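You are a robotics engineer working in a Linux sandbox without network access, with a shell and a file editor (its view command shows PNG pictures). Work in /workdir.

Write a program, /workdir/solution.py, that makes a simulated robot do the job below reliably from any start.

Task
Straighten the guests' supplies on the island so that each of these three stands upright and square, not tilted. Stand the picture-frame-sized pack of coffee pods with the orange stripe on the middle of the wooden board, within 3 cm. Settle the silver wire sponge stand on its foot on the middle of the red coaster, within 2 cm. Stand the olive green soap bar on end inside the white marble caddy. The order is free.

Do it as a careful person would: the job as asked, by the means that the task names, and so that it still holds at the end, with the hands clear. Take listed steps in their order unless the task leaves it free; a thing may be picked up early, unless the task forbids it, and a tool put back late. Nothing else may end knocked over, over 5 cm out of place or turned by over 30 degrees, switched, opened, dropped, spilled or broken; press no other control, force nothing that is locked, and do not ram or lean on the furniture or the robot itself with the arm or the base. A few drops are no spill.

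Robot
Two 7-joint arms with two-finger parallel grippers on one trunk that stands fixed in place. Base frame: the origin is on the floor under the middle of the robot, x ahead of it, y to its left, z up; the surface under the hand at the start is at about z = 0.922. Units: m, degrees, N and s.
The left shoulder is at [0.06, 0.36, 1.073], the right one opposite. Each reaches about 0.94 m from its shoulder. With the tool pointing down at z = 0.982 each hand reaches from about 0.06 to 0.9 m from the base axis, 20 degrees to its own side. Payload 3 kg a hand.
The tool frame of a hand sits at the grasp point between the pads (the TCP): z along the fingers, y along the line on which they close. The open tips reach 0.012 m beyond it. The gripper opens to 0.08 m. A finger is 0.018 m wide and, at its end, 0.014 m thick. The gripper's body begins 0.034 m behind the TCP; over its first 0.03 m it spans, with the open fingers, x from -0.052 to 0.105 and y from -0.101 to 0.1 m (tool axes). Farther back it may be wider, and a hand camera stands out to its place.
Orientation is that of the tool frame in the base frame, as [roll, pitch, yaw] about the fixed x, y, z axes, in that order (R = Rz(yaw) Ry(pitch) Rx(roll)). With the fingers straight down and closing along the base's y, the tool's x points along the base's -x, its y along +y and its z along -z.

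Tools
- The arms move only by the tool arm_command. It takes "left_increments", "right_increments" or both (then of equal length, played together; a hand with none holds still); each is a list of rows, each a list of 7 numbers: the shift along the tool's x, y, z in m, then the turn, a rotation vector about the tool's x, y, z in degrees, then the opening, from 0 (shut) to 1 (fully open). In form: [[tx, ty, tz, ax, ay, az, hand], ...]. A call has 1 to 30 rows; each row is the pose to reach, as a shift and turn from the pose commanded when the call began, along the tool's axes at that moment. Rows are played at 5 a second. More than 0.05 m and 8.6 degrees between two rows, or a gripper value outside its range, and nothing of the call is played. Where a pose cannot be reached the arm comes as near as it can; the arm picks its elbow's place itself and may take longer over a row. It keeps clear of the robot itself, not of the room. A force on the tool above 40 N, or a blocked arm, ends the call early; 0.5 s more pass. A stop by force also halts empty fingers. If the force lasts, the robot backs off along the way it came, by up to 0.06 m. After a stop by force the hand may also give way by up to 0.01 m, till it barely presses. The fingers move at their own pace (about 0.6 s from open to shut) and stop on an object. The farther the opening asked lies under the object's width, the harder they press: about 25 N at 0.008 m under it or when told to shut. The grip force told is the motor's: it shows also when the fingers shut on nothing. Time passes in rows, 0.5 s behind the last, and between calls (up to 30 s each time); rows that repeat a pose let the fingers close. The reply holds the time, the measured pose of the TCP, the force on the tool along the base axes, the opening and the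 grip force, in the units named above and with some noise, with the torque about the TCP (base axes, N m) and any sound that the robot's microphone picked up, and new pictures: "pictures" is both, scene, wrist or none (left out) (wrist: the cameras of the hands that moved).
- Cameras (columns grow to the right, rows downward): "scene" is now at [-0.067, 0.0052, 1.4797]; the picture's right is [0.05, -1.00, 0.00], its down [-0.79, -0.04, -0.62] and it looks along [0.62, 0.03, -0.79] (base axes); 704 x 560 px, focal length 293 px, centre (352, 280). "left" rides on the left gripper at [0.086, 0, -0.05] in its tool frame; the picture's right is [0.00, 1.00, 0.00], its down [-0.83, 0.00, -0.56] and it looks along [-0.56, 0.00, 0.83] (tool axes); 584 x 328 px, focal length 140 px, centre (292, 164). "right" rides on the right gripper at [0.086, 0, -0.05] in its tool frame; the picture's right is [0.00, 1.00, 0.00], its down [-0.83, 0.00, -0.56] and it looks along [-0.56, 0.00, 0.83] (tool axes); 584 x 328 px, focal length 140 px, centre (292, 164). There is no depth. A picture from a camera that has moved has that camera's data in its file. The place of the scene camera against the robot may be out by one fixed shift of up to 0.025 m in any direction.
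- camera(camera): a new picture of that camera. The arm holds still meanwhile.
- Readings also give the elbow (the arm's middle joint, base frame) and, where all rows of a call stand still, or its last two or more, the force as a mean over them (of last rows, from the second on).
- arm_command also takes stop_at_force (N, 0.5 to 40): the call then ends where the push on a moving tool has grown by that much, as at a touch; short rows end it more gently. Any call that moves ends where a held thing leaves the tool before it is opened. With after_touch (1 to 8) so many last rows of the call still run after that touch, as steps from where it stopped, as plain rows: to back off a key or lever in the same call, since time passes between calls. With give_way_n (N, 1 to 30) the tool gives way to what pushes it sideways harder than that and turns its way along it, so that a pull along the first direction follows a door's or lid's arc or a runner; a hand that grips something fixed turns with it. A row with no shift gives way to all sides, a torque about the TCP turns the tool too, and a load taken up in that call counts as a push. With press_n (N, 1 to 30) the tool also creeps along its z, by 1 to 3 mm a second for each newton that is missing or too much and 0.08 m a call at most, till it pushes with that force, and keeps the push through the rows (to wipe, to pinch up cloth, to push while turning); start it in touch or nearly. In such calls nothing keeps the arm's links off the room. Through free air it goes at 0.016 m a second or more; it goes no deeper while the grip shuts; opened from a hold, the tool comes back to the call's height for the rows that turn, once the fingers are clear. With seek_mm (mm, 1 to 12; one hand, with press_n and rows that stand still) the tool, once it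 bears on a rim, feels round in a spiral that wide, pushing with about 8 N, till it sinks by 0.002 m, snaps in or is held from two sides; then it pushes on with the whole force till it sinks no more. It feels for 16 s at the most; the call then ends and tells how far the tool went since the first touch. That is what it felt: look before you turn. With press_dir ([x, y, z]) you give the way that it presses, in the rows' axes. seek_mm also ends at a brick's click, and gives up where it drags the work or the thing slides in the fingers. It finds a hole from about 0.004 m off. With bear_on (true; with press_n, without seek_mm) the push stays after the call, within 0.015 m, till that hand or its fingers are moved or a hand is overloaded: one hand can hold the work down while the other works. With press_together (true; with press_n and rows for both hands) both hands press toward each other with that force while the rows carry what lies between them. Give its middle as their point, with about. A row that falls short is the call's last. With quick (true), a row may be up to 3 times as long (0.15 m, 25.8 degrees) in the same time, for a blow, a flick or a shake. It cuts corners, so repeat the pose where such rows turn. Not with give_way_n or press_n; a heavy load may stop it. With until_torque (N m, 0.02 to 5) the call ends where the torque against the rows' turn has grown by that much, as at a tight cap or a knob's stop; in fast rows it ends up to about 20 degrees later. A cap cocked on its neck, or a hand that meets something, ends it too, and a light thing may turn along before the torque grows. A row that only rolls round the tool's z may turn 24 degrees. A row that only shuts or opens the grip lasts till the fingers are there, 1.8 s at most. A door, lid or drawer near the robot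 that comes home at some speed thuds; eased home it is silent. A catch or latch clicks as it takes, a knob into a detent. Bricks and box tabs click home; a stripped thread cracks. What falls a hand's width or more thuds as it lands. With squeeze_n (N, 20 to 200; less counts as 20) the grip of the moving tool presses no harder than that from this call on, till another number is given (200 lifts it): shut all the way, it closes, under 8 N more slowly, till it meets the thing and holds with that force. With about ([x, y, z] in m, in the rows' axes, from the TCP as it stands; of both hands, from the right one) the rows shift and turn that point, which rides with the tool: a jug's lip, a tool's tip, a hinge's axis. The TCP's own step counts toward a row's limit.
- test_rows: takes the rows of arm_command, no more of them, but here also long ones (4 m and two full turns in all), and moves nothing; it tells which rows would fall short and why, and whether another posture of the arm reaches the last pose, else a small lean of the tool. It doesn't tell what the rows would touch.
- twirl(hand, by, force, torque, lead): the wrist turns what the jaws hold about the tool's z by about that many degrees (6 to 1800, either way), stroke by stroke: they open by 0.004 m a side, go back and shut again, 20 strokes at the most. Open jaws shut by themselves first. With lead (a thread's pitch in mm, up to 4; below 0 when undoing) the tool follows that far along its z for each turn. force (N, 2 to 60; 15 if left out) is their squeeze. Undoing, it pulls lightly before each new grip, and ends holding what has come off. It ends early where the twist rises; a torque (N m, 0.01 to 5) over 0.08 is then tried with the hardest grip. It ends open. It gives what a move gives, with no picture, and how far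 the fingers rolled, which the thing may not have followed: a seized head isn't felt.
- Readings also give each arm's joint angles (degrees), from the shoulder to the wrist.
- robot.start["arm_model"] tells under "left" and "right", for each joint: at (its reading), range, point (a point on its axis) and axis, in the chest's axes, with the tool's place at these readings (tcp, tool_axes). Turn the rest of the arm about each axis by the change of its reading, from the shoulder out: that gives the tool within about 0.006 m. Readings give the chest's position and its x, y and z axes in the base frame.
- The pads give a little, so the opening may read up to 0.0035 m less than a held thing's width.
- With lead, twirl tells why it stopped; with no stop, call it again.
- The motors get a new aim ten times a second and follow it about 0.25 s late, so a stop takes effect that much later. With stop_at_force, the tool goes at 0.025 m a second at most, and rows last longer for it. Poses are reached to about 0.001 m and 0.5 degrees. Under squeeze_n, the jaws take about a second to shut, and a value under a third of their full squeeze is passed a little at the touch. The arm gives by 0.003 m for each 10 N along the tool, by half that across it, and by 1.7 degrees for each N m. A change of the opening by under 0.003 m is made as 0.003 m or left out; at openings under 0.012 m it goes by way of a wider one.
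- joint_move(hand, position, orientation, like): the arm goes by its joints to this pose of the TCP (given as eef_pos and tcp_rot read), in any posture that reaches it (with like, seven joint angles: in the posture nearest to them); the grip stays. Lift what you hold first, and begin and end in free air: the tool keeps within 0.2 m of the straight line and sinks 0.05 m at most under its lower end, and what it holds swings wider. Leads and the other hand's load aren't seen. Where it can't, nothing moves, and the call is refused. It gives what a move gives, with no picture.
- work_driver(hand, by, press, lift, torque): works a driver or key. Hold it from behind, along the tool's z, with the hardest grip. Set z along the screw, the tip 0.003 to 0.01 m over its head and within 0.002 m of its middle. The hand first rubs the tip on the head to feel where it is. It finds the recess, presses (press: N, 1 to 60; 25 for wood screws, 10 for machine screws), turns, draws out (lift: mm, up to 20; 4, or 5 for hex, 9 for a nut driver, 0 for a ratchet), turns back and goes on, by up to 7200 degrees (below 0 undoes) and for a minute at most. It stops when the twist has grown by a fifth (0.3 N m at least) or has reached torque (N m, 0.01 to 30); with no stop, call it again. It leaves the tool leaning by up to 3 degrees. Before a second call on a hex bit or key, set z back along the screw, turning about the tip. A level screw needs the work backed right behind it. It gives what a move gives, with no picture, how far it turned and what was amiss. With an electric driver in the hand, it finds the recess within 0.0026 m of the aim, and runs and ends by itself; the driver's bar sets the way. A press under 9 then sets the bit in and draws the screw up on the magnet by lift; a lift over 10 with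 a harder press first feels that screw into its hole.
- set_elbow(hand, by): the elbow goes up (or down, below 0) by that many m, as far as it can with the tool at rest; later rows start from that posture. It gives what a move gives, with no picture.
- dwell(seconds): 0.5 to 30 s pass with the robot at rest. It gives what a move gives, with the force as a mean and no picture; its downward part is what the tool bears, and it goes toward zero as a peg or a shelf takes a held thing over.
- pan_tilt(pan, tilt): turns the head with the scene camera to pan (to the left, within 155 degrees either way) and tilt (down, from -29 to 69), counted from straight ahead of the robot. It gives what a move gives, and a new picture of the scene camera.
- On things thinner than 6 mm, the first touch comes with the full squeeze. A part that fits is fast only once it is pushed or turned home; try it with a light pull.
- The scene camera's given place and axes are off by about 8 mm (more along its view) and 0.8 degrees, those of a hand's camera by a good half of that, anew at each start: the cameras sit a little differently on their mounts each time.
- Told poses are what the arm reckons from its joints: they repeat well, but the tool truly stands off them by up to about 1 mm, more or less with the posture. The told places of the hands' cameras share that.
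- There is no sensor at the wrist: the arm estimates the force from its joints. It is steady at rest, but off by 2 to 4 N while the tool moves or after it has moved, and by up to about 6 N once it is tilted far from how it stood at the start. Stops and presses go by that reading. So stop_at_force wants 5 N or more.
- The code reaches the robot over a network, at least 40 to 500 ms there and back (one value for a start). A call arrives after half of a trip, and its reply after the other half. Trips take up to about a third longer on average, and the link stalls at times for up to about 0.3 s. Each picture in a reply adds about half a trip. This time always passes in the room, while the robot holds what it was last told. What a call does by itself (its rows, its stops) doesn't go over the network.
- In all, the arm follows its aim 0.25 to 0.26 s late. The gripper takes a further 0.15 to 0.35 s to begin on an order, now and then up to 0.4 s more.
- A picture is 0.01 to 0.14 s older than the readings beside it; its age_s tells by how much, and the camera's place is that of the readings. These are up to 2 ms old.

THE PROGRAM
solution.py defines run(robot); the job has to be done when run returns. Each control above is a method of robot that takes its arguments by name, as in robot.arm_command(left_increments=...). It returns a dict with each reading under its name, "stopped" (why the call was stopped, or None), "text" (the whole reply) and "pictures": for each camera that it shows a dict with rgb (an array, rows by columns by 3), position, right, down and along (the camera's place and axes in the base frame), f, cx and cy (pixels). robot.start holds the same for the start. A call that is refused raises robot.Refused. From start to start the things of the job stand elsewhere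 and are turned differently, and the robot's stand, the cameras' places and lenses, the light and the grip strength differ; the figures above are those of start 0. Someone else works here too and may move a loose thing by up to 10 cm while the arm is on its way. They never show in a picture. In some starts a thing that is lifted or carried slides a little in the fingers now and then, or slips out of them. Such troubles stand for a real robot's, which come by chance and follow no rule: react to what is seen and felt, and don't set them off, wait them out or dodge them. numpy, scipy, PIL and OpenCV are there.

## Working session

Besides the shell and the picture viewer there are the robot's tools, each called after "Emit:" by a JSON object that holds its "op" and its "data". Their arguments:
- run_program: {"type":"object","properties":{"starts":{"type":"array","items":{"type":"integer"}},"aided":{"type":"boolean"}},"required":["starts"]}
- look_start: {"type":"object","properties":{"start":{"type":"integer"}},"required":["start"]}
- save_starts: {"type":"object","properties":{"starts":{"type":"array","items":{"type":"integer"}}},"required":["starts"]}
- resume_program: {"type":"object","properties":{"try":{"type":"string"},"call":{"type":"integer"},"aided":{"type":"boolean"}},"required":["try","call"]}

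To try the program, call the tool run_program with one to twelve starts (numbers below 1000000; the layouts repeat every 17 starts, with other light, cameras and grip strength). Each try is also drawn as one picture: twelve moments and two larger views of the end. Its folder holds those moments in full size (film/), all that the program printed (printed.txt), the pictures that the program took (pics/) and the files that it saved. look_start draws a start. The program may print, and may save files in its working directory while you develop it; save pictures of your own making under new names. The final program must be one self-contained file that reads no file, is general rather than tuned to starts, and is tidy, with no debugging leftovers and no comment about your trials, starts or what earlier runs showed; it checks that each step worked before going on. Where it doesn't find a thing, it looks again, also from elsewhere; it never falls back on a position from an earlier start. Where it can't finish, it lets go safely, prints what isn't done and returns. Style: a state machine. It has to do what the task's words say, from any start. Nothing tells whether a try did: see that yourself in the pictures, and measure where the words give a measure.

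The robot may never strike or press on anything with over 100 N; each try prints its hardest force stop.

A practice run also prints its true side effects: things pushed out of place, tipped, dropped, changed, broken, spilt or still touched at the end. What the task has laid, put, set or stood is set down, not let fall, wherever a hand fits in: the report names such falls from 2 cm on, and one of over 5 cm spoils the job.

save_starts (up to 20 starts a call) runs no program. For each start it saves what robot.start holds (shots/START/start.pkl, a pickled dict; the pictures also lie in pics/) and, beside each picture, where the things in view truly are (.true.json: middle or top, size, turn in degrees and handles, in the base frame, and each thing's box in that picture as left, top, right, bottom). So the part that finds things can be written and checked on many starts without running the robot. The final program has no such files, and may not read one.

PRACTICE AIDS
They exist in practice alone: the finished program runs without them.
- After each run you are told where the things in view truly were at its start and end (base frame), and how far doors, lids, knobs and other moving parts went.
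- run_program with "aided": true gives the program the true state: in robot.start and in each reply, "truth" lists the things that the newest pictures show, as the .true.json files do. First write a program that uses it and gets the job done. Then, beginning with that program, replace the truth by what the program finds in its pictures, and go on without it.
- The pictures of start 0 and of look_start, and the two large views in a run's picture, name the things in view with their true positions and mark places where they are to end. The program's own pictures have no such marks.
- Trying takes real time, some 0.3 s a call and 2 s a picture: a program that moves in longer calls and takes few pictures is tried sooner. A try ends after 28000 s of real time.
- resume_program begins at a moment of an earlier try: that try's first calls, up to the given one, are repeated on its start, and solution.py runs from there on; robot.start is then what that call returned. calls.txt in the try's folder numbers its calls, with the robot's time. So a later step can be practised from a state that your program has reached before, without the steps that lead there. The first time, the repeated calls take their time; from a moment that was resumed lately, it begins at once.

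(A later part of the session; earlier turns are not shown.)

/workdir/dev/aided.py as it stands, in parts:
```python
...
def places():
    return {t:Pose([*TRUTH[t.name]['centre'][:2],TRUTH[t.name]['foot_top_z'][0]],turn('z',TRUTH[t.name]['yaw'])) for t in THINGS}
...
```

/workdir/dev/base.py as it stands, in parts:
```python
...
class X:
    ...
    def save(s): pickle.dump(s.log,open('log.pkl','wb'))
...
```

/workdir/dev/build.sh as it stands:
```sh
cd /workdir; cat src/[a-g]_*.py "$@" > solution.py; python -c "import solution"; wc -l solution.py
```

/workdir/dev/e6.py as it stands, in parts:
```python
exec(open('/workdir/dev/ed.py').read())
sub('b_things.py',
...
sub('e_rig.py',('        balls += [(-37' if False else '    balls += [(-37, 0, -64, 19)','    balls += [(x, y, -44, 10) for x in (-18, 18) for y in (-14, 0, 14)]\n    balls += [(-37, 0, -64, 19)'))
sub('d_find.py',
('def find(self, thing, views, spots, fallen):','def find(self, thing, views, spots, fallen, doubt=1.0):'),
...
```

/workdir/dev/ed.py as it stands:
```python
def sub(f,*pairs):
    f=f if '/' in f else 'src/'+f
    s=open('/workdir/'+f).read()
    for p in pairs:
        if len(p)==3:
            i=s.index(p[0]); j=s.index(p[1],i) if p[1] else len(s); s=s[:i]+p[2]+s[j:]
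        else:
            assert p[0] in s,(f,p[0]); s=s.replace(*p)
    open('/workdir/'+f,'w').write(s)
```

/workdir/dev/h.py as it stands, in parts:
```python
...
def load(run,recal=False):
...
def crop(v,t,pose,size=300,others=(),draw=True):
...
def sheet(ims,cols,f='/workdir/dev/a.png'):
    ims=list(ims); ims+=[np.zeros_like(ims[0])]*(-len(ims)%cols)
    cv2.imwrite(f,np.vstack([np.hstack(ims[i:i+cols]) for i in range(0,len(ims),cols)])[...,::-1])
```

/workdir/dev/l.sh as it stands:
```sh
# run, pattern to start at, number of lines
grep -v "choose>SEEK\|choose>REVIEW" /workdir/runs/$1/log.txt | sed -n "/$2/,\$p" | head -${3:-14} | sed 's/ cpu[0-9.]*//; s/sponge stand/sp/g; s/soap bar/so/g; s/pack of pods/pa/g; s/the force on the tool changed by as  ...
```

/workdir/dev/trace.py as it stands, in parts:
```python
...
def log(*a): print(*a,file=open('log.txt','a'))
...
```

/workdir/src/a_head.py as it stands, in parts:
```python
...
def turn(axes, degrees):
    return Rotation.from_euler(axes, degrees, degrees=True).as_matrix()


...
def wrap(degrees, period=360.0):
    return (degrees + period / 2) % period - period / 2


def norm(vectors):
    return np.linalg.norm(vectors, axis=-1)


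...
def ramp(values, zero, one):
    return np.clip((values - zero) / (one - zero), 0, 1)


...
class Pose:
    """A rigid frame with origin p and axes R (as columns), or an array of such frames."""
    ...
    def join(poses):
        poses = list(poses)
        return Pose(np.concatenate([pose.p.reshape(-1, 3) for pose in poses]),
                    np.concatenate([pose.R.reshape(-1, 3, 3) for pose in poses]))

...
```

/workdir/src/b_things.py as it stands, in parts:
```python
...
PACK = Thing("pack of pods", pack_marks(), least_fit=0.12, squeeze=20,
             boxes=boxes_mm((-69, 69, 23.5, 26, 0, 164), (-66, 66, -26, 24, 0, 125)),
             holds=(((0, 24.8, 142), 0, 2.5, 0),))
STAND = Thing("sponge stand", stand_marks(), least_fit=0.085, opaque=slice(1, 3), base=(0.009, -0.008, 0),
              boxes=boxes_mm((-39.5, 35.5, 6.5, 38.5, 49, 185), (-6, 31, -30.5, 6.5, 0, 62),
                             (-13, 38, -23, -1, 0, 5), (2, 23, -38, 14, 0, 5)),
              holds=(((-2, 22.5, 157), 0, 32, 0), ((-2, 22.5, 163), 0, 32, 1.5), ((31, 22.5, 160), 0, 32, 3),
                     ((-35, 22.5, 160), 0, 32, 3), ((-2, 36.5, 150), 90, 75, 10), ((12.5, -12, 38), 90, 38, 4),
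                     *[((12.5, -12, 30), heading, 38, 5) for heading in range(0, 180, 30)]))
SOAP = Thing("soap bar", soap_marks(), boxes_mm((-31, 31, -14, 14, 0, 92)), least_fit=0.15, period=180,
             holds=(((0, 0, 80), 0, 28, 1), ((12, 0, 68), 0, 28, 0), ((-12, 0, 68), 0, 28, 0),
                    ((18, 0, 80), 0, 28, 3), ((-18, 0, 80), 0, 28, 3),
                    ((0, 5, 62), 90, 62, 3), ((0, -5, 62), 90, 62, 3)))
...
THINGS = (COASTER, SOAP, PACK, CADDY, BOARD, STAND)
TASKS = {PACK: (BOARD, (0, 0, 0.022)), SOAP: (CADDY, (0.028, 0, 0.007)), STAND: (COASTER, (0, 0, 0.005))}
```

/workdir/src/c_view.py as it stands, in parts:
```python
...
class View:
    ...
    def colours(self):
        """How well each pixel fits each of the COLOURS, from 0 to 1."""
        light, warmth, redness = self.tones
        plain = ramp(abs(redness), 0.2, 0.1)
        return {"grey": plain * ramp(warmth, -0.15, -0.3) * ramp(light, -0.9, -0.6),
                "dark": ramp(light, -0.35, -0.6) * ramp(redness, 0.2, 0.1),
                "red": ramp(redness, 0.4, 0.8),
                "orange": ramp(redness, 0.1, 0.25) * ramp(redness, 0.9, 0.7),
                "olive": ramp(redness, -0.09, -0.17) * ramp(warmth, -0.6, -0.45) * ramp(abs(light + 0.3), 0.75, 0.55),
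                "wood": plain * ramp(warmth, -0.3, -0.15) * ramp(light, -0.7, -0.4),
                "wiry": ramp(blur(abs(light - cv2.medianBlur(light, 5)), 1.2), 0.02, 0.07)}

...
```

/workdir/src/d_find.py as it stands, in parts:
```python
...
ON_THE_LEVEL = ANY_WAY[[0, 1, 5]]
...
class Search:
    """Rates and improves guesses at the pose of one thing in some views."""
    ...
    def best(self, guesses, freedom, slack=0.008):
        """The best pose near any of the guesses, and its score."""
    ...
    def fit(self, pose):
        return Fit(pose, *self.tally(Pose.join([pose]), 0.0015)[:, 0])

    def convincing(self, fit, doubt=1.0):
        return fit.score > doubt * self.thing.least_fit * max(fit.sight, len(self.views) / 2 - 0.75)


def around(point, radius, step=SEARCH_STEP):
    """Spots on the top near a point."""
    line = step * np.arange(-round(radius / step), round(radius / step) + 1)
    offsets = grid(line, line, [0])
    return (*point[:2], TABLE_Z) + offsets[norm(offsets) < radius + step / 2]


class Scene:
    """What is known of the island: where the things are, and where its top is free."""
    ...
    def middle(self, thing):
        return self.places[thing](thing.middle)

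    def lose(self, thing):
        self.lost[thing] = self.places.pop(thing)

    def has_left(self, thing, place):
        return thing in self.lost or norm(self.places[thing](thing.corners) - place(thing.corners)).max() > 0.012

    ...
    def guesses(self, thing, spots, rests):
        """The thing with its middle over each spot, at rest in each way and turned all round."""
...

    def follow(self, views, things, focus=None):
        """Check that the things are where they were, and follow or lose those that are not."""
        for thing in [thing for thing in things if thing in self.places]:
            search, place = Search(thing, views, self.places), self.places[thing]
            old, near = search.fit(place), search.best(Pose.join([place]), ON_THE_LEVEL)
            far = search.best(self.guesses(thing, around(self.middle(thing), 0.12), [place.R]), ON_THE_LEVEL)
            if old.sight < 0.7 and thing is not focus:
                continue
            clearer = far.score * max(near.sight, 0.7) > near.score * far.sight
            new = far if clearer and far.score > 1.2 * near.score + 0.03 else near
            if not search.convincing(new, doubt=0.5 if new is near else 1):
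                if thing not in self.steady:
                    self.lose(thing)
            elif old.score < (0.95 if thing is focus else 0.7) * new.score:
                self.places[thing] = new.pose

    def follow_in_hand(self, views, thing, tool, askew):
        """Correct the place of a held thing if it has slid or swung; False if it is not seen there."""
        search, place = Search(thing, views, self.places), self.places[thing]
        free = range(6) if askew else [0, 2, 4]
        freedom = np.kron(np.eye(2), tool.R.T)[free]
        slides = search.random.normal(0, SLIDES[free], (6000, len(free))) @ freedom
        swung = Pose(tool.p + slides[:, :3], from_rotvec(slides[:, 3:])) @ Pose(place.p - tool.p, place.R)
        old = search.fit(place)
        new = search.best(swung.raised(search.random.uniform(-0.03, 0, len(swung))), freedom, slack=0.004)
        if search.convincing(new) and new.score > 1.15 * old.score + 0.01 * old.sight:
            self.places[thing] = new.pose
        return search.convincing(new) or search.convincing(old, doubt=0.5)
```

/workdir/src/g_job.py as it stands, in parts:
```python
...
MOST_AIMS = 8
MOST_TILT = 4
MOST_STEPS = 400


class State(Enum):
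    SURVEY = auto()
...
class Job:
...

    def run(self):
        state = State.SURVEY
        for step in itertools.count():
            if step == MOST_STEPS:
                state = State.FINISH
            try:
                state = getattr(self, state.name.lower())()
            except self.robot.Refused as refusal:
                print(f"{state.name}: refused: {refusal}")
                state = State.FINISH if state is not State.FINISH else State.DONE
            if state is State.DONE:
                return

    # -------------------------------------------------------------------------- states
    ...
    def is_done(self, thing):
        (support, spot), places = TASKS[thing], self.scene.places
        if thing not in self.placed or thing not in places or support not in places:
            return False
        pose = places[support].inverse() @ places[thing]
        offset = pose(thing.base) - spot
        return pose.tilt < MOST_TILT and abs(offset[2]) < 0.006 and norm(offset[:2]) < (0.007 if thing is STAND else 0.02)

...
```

```bash
cd /workdir; for r in runs/00[79]_* runs/010_*; do grep -hE "(carry|aim|set_down)>RECOVER|seek>" $r/log.txt | sed 's/ cpu[0-9.]*//; s/ true[^t]*t[0-9]*//g; s/^ *[0-9]* //; s/>RECOVER v[0-9]*//; s/seek>CHOOSE v[0-9]*/=>/; s/ gap.*//; s/ y[-0-9]*//g' | tr -s '\n ' ' ' | sed "s|^|${r#runs/}: |; s/$/\n/" | cut -c1-330; done
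```

```text
007_start35: => pack(392 195 1004 t0) carry soap(457 270 998 t0) => soap(447 299 968 t0) carry soap(646 114 1058 t0) => soap(643 125 1017 t20) 
007_start36: => pack(490 70 1004 t0) LOST caddy => cadd(597 39 984 t0) carry soap(597 12 1059 t0) => soap(593 21 1017 t20) 
007_start39: carry soap(510 104 998 t0) => soap(485 79 936 t90) carry soap(468 80 994 t51) => soap(480 63 936 t90) carry soap(483 67 989 t90) => soap(477 64 936 t90) 
007_start40: => pack(479 254 1004 t0) => pack(479 254 1004 t0) => cadd(596 90 984 t0) => pack(479 254 1004 t0) => pack(480 256 1004 t0) => pack(479 256 1004 t0) => pack(479 256 1004 t0) => pack(480 256 1004 t0) 
007_start41: set_down spon(276 181 1050 t1) => LOST sponge stand => spon(795 -444 1014 t0) => LOST sponge stand LOST pack of pods => spon(795 -445 1014 t0) LOST pack of pods => pack(285 -207 959 t74) => LOST sponge stand => spon(793 -443 1014 t0) 
007_start43: => pack(364 334 1004 t0) => pack(364 335 1004 t0) => coas(237 231 924 t0) LOST sponge stand => spon(369 132 1014 t0) => pack(364 334 1004 t0) => pack(364 335 1004 t0) => pack(364 334 1004 t0) => pack(364 335 1004 t0) => pack(364 335 1004 t0) 
007_start8: => pack(408 143 1004 t0) => pack(408 144 1004 t0) => pack(408 145 1004 t0) => pack(408 144 1004 t0) => pack(408 144 1004 t0) => pack(408 144 1004 t0) => pack(408 144 1004 t0) 
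009_start55: carry soap(406 41 998 t0) => soap(389 44 968 t0) carry soap(408 42 998 t0) => soap(389 45 968 t0) 
009_start59: => spon(372 -128 1014 t0) carry soap(381 185 998 t0) => soap(362 217 968 t0) carry soap(415 128 998 t1) => soap(413 169 968 t0) carry soap(556 -24 1002 t0) => soap(555 -23 968 t0) carry soap(696 -36 1047 t0) => soap(699 -54 975 t14) => soap(699 -50 976 t12) => soap(698 -30 975 t0) 
009_start67: carry soap(491 223 998 t0) => soap(501 219 968 t0) 
010_start69: carry soap(465 240 998 t0) => soap(453 268 968 t0) carry soap(497 190 998 t0) => soap(479 218 968 t0) carry soap(570 121 1056 t0) => soap(536 123 968 t0) carry soap(543 123 1039 t0) => soap(510 132 968 t0) 
010_start70: carry soap(212 165 998 t0) => soap(188 188 968 t0) carry soap(227 165 998 t0) => soap(198 186 968 t0) carry spon(290 -110 1067 t0) => spon(275 -130 1014 t0) 
010_start73: carry soap(500 223 998 t0) => soap(497 239 968 t0) 
010_start74: carry soap(380 260 998 t0) => soap(357 296 968 t0) carry soap(421 183 997 t0) => soap(409 210 968 t0) 
010_start76: carry soap(432 119 1005 t15) => soap(453 105 968 t0) carry soap(472 74 998 t0) => soap(456 101 968 t0) carry soap(555 -16 997 t0) => soap(537 -17 968 t0) carry soap(580 -23 1032 t0) => soap(545 -20 968 t0) 
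```

```bash
cd /workdir; grep -h "approach>CHOOSE" runs/010_*/log.txt | cut -c1-200; sh dev/build.sh; awk 'length>115{print FILENAME": "FNR": "length}' src/*.py; python -m pyflakes solution.py 2>&1 | head; python - <<'E'
import ast,re
s=open('/workdir/solution.py').read()
for n in ast.walk(ast.parse(s)):
    names=[n.name] if isinstance(n,(ast.FunctionDef,ast.ClassDef)) else [t.id for t in getattr(n,'targets',[]) if isinstance(t,ast.Name)]
    for x in names:
        if len(re.findall(r'\b'+x+r'\b',s))<2: print('unused',x)
E
```

```text
  122 approach>CHOOSE v28 cpu1.5 spon(368 131 1014 y139 t0) true[0.369, 0.133, 1.014] y139.0 t0  
1477 solution.py
src/c_view.py: 104: 118
src/g_job.py: 251: 122
python3.13: No module named pyflakes
unused __len__
unused __getitem__
unused __matmul__
unused __call__
unused __post_init__
unused survey
unused seek
unused choose
unused approach
unused carry
unused aim
unused set_down
unused release
unused abandon
unused recover
unused review
unused finish
```

View /workdir/runs/010_start77/film.png

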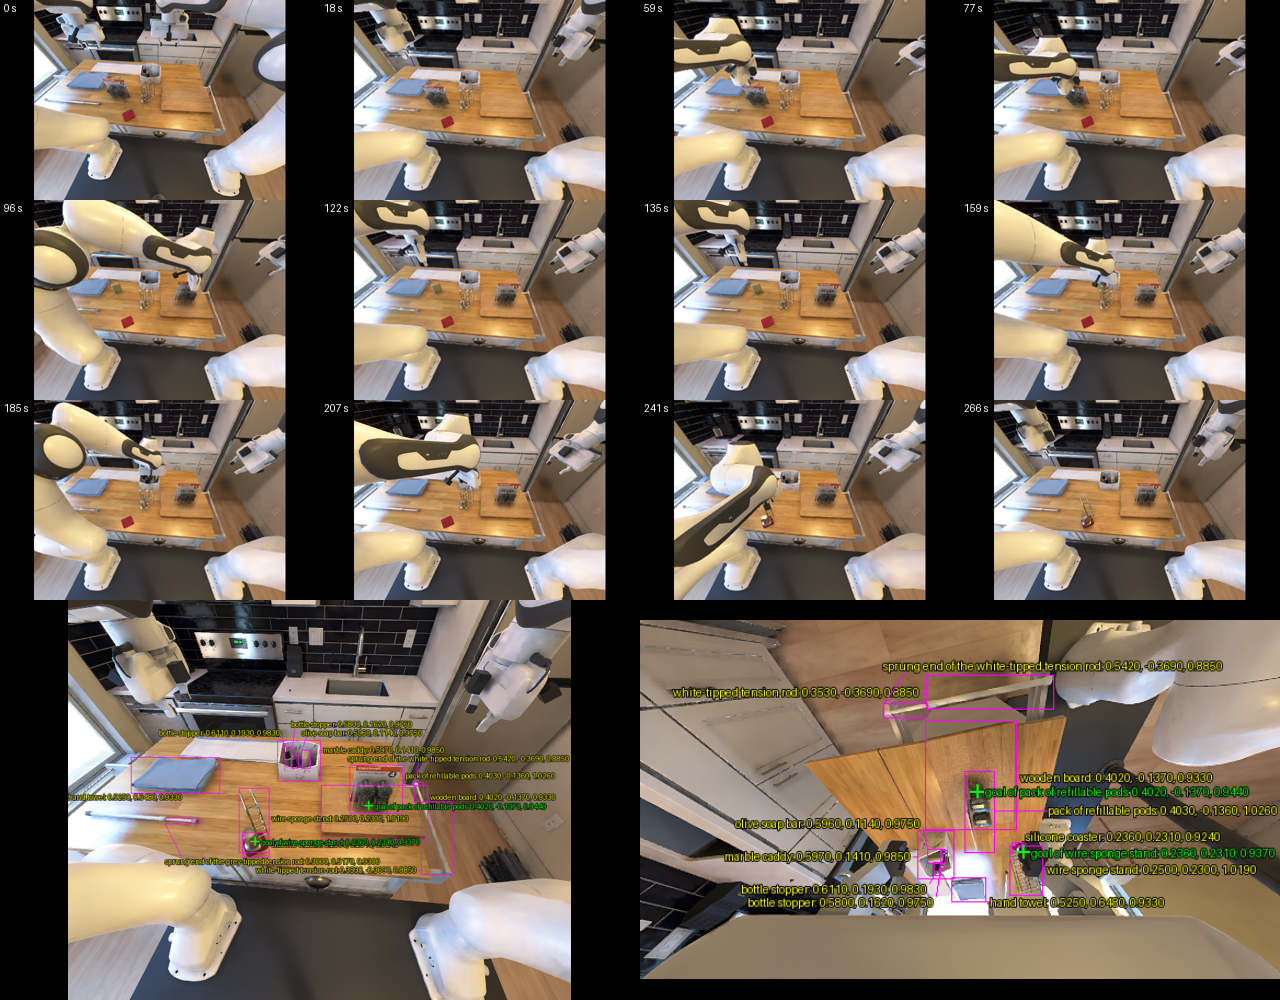

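```bash
cd /workdir; python - <<'E'
import re,glob,numpy as np
for f in sorted(glob.glob('runs/010_*/log.txt')):
    for l in open(f):
        if not re.search(r'(survey|seek|approach|aim|release|review)>',l): continue
        for m in re.finditer(r'(\w{4})\((-?\d+) (-?\d+) (\d+) y(-?\d+) t(\d+)\) true\[([^\]]*)\] y(\S+) t(\S+)',l):
            p=np.array(m.groups()[1:4],float); t=np.array(eval(m[7]))*1e3; per={'soap':180,'wood':180,'coas':90}.get(m[1],360); dy=(float(m[5])-float(m[8])+per/2)%per-per/2
            if np.linalg.norm(p-t)>5 or abs(dy)>5 or abs(float(m[6])-float(m[9]))>3: print(f[9:16],l.split()[1:3],m[1],(p-t).round(),dy,m[6],m[9])
E
sh dev/l.sh 010_start69 " 423 " 7 260
```

```text
start64 ['aim>CARRY', 'v37'] cadd [ 0. -7. -1.] 0.0 0 0
start70 ['aim>CARRY', 'v69'] soap [-4.  0. -4.] 0.0 0 0
start71 ['aim>SET_DOWN', 'v55'] soap [-1. -1.  0.] 8.0 0 0
start74 ['aim>CARRY', 'v69'] cadd [-7.  1. -1.] 2.0 0 0
start75 ['survey>CHOOSE', 'v10'] soap [2. 1. 0.] 6.0 0 0
start76 ['aim>SET_DOWN', 'v101'] soap [-3. -1. -4.] -1.0 4 4
start77 ['aim>SET_DOWN', 'v22'] spon [ 10. -60.   0.] -128.0 0 0
start77 ['release>CHOOSE', 'v46'] soap [12.  2.  0.] 11.0 0 0
start77 ['approach>GRASP', 'v52'] soap [13.  0.  0.] -1.0 0 0
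start79 ['aim>SET_DOWN', 'v40'] pack [ 6.  0. -2.] 1.0 1 5
start79 ['approach>GRASP', 'v49'] soap [-1.  0.  0.] 8.0 0 0
  423 carry>AIM v119 spon(302 363 1047 y-52 t0) true[.306, .118, 1.014] y6.0 t0  gap31.7
  427 aim>SET_DOWN v122 coas(302 349 924 y39 t0) true[.301, .35, .924] y-142.0 t0 spon(305 357 1021 y-51 t5) true[.305, .359, 1.02] y-52.0 t6 sp left w32 lean5 cost1.8 final1 spon(303 362 1020 y-51 t0) gap31.7
   play:  5 (left hand): touch
  430 set_down>RELEASE v122  gap31.7
  436 release>CHOOSE v125 spon(308 355 1020 y-53 t0) true[.307, .356, 1.019] y-52.0 t0  
  436 choose>APPROACH v125 sp left w32 lean10 cost2.2 final1 spon(303 362 1020 y-51 t0) 
  447 approach>GRASP v131  
```

```bash
cd /workdir; cat > dev/t26.py <<'E'
exec(open('/workdir/dev/h.py').read())
run,g,t=sys.argv[1],int(sys.argv[2]),eval(sys.argv[3])
V,rig=load(run); D=pickle.load(open(f'runs/{run}/log.pkl','rb'))['log']; W=V[g-3:g]
P={x:Pose(*D[g-1]['places'][x.name]) for x in THINGS}; N=Pose(*D[g]['places'][t.name])
for v in W:
    s=Search(t,[v],P); print(v.camera,[(round(float(f.score),2),round(float(f.sight),2)) for f in (s.fit(P[t]),s.fit(N))])
sheet([crop(v,t,P[t],400,others=[N]) for v in W],3)
E
python dev/t26.py 010_start77 22 STAND
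```

```text
left [(0.0, 0.0), (0.0, 0.0)]
right [(-0.0, 0.03), (0.0, 0.03)]
scene [(0.08, 1.01), (0.16, 1.0)]
```

View /workdir/dev/a.png

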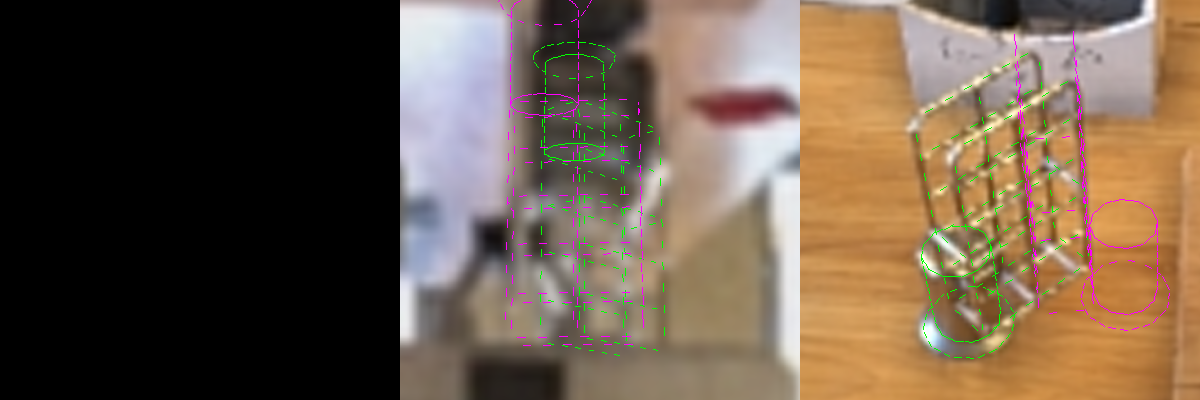

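```bash
cd /workdir; python - <<'E'
exec(open('/workdir/dev/ed.py').read())
sub('d_find.py',("    def follow(self, views","    def follow_in_hand",'''    def follow(self, views, things, focus=None):
        """Check that the things are where they were, and follow or lose those that are not."""
        for thing in [thing for thing in things if thing in self.places]:
            search, place = Search(thing, views, self.places), self.places[thing]
            old = search.fit(place)
            if old.sight < 0.7 and thing is not focus:
                continue
            near = search.best(Pose.join([place]), ON_THE_LEVEL)
            far = search.best(self.guesses(thing, around(self.middle(thing), 0.12), [place.R]), ON_THE_LEVEL)
            if far.score > 1.2 * near.score + 0.03 and far.score * max(near.sight, 0.7) > near.score * far.sight:
                new, seen = far, search.convincing(far) and (far.sight > 1.3 or thing is focus)
            else:
                new, seen = near, search.convincing(near, doubt=0.5)
            if not seen and thing not in self.steady:
                self.lose(thing)
            elif seen and old.score < (0.95 if thing is focus else 0.7) * new.score:
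                self.places[thing] = new.pose

'''))
sub('c_view.py',('''        plain = ramp(abs(redness), 0.2, 0.1)
''','''        plain, dull = ramp(abs(redness), 0.2, 0.1), ramp(abs(light + 0.3), 0.75, 0.55)
'''),("ramp(warmth, -0.6, -0.45) * ramp(abs(light + 0.3), 0.75, 0.55)","ramp(warmth, -0.6, -0.45)"),('"olive": ramp(redness','"olive": dull * ramp(redness'))
sub('g_job.py',("norm(offset[:2]) < (0.007 if thing is STAND else 0.02)","norm(offset[:2]) < MOST_OFFSET[thing]"),
("MOST_TILT = 4\nMOST_STEPS = 400\n","MOST_STEPS = 400\nMOST_TILT = 4\nMOST_OFFSET = {PACK: 0.02, SOAP: 0.02, STAND: 0.007}\n"))
E
sh dev/build.sh; awk 'length>115{print FILENAME": "FNR": "length}' src/*.py; cat dev/trouble.py
```

```text
1480 solution.py

import os
START=int((os.getcwd()+' start0').split('start')[1].split()[0])
# thing, share of route, tilt axis in thing frame, degrees
DROPS={
 51:[(STAND,.5,'x',35)], 52:[(STAND,.5,'x',-35)], 54:[(STAND,.5,'y',35)], 56:[(STAND,.6,'y',-35),(SOAP,.93,'x',0)],
 57:[(SOAP,1,'x',0),(PACK,.7,'x',0)], 58:[(SOAP,.85,'x',0),(STAND,.9,'x',0)],
}.get(START,[])
_carry=Job.carry
def carry(self):
    plan,rig=self.plan,self.rig
    for d in DROPS:
        if d[0] is plan.thing:
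            DROPS.remove(d); R=self.route[:max(3,round(d[1]*len(self.route)))]
            rig.play({plan.hand:R},step=.018,degrees=5)
            if not self.holds(): return State.RECOVER
            P=self.scene.places[plan.thing]
            if d[3]: rig.move(plan.hand,P@Pose(R=turn(d[2],d[3]))@plan.grasp)
            T=rig.pose(plan.hand); rig.set_gap(plan.hand,.08 if d[3] else plan.width+.012)
            if d[3] or plan.thing is not SOAP: rig.move(plan.hand,T.backed(.07))
            rig.set_gap(plan.hand,0); TRAIL.append('!DROP'); log('DROP',d[1:])
            return State.RECOVER
    return _carry(self)
Job.carry=carry
```

```bash
cd /workdir; cat > dev/t27.py <<'E'
exec(open('/workdir/dev/h.py').read())
cv2.setNumThreads(1)
import re
rng=np.random.default_rng(1); C={}
for r in sys.argv[1:]:
    V,rig=load(r); D=pickle.load(open(f'runs/{r}/log.pkl','rb'))['log']
    ch=[(int(m[1]),m[2]) for m in re.finditer(r'choose>APPROACH v(\d+) \S+ (\w+)',open(f'runs/{r}/log.txt').read())]
    for g in sorted({v.group for v in V}):
        idx=[i for i,v in enumerate(V) if v.group==g]; W=[V[i] for i in idx]
        if W[0].tag not in('approach','grasp','aim'): continue
        nm=[n for k,n in ch if k<g][-1]; th=[t for t in TASKS if t.name.startswith(nm)][0]; t=TASKS[th][0] if W[0].tag=='aim' else th
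        P={x:Pose(*D[idx[0]]['places'][x.name]) for x in THINGS if x.name in D[idx[0]]['places']}
        for k in range(2):
            sc=Scene(); sc.lost={}; sc.places=dict(P); d=rng.uniform(.02,.1); yw=rng.uniform(-25,25)
            B=Pose(P[t].p+d*turn('z',rng.uniform(0,360))@X,turn('z',yw)@P[t].R); sc.places[t]=B
            sc.follow(W,[t],focus=t)
            res='lost' if t in sc.lost else 'ok' if norm(sc.middle(t)-P[t](t.middle))<.008 else 'stale' if not sc.has_left(t,B) else 'wrong'
            C.setdefault((t.name[:4],W[0].tag),Counter())[res]+=1
            if res in('stale','wrong'):
                s=Search(t,W,P); print(r,g,t.name[:4],W[0].tag,res,round(d*1e3),round(yw),[(round(float(f.score),2),round(float(f.sight),1)) for f in (s.fit(B),s.fit(sc.places[t]),s.fit(P[t]))])
        for v in W: v.__dict__.pop('evidence',None); v.__dict__.pop('tones',None)
for k in sorted(C): print(k,dict(C[k]))
E
export OMP_NUM_THREADS=1 OPENBLAS_NUM_THREADS=1; python dev/t27.py 010_start{64,68,70,71,73,75} > /tmp/a & python dev/t27.py 010_start{74,76,77,78,79} >/tmp/b; wait; cat /tmp/a /tmp/b
```

```text
010_start64 40 cadd aim wrong 32 16 [(-0.22, 2.0), (0.7, 2.1), (0.49, 1.8)]
010_start64 40 cadd aim wrong 83 -15 [(-0.42, 1.6), (0.7, 2.1), (0.49, 1.8)]
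010_start73 53 cadd aim wrong 41 -5 [(-0.07, 0.5), (0.12, 0.5), (0.17, 0.5)]
('cadd', 'aim') {'ok': 21, 'wrong': 3}
('coas', 'aim') {'ok': 12}
('pack', 'approach') {'ok': 24}
('pack', 'grasp') {'ok': 12}
('soap', 'approach') {'ok': 36}
('soap', 'grasp') {'ok': 18}
('spon', 'approach') {'ok': 28}
('spon', 'grasp') {'ok': 14}
('wood', 'aim') {'ok': 12}
010_start74 69 cadd aim wrong 40 13 [(-0.01, 0.3), (0.14, 0.5), (0.11, 0.6)]
010_start79 37 pack grasp wrong 43 23 [(-0.26, 1.4), (0.29, 0.9), (0.27, 0.8)]
('cadd', 'aim') {'ok': 17, 'wrong': 1}
('coas', 'aim') {'ok': 10}
('pack', 'approach') {'ok': 20}
('pack', 'grasp') {'ok': 9, 'wrong': 1}
('soap', 'approach') {'ok': 46}
('soap', 'grasp') {'ok': 22}
('spon', 'approach') {'ok': 20}
('spon', 'grasp') {'ok': 10}
('wood', 'aim') {'ok': 10}
```

```bash
cd /workdir; cat > dev/t28.py <<'E'
exec(open('/workdir/dev/h.py').read())
cv2.setNumThreads(1)
import re
out=[]
for r in sys.argv[2:]:
    V,rig=load(r); D=pickle.load(open(f'runs/{r}/log.pkl','rb'))['log']
    ch=[(int(m[1]),m[2]) for m in re.finditer(r'choose>APPROACH v(\d+) \S+ (\w+)',open(f'runs/{r}/log.txt').read())]
    for g in sorted({v.group for v in V}):
        idx=[i for i,v in enumerate(V) if v.group==g]; W=[V[i] for i in idx]
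        if W[0].tag not in('approach','grasp','aim','release'): continue
        nm=[n for k,n in ch if k<g][-1]; th=[t for t in TASKS if t.name.startswith(nm)][0]; t=TASKS[th][0] if W[0].tag=='aim' else th
        P={x:Pose(*D[idx[0]]['places'][x.name]) for x in THINGS if x.name in D[idx[0]]['places']}
        if t not in W[0].truth or t not in P: continue
        T=W[0].truth[t]
        err=lambda p:norm(p(t.middle)-T(t.middle))*1e3+abs(wrap(p.yaw-T.yaw,t.period))*.5
        s=Search(t,W,P); old=s.fit(P[t]); near=s.best(Pose.join([P[t]]),ON_THE_LEVEL)
        out.append((THINGS.index(t),old.score,near.score,near.sight,err(old.pose),err(near.pose)))
        for v in W: v.__dict__.pop('evidence',None); v.__dict__.pop('tones',None)
np.save(f'/tmp/{sys.argv[1]}.npy',np.array(out))
E
export OMP_NUM_THREADS=1 OPENBLAS_NUM_THREADS=1; python dev/t28.py a 010_start{64,68,70,71,73,75} 009_start{55,59,60,61} & python dev/t28.py b 010_start{69,74,76,77,78,79} 009_start{62,63,65,66}; wait; python - <<'E'
import numpy as np
A=np.r_[np.load('/tmp/a.npy'),np.load('/tmp/b.npy')]
for name,rule in dict(now=lambda o,n,s:o<.95*n,add=lambda o,n,s:o+.03<.97*n,add5=lambda o,n,s:o+.05<.95*n,sight=lambda o,n,s:o<np.where(s>1.3,.95,.7)*n,s2=lambda o,n,s:o+.02<np.where(s>1.3,.95,.8)*n,never=lambda o,n,s:o<-9).items():
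    e=np.where(rule(*A[:,1:4].T),A[:,5],A[:,4]); print(name,[np.percentile(e[A[:,0]==k],[50,90,100]).round(1).tolist() for k in range(6)])
E
```

```text
now [[1.0, 1.9, 2.0], [1.5, 2.3, 5.1], [1.0, 1.8, 4.6], [1.6, 6.0, 7.7], [0.9, 1.8, 2.5], [1.7, 2.7, 3.8]]
add [[0.9, 1.9, 2.0], [1.5, 2.3, 5.1], [1.0, 2.1, 3.5], [1.6, 3.1, 7.7], [0.9, 1.6, 2.2], [1.7, 2.6, 3.4]]
add5 [[0.9, 1.9, 2.0], [1.5, 2.4, 5.1], [1.0, 1.8, 3.5], [1.4, 2.8, 7.7], [0.9, 1.6, 2.2], [1.7, 2.7, 4.0]]
sight [[1.0, 1.9, 2.0], [1.5, 2.5, 5.1], [1.0, 1.7, 3.5], [1.6, 3.1, 7.7], [0.9, 1.6, 2.2], [1.7, 2.7, 3.8]]
s2 [[0.9, 1.9, 2.0], [1.5, 2.7, 5.1], [1.0, 1.8, 3.5], [1.6, 2.8, 7.7], [0.9, 1.6, 2.2], [1.7, 2.6, 3.4]]
never [[0.9, 1.9, 2.0], [1.5, 2.5, 5.4], [1.0, 1.9, 3.5], [1.6, 5.8, 7.7], [0.9, 1.6, 2.2], [1.7, 2.7, 14.2]]
```

```bash
cd /workdir; python - <<'E'
exec(open('/workdir/dev/ed.py').read())
sub('d_find.py',("old.score < (0.95 if thing is focus else 0.7) * new.score","old.score + 0.05 < (0.95 if thing is focus else 0.75) * new.score"))
sub('g_job.py',("    def run(self):","    # ------------------------------------------------------------------------- states"[:20],'''    def run(self):
        state, steps = State.SURVEY, 0
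        while state is not State.DONE:
            steps += 1
            if steps == MOST_STEPS:
                state = State.FINISH
            try:
                state = getattr(self, state.name.lower())()
            except Exception as error:               # whatever it is, nothing may be left hanging in the hand
                print(f"Cannot go on from {state.name}: {error!r}")
                state = State.DONE if state is State.FINISH else State.FINISH

'''))
E
sh dev/build.sh; grep -n -A18 "def run(self)" solution.py; grep -n -i "truth\|trial\|debug\|open(" solution.py; cp solution.py dev/final_v1.py
```

```text
1479 solution.py
1200:    def run(self):
1201-        state, steps = State.SURVEY, 0
1202-        while state is not State.DONE:
1203-            steps += 1
1204-            if steps == MOST_STEPS:
1205-                state = State.FINISH
1206-            try:
1207-                state = getattr(self, state.name.lower())()
1208-            except Exception as error:               # whatever it is, nothing may be left hanging in the hand
1209-                print(f"Cannot go on from {state.name}: {error!r}")
1210-                state = State.DONE if state is State.FINISH else State.FINISH
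1211-
1212-    # -------------------------------------------------------------------------- states
1213-
1214-    def survey(self):
1215-        """Look from all round, true up the cameras and find the things."""
1216-        self.rig.reading = self.robot.pan_tilt(pan=4, tilt=48)
1217-        views = self.rig.look() + self.tour()
1218-        calibrate(views, self.rig.mounts)
```

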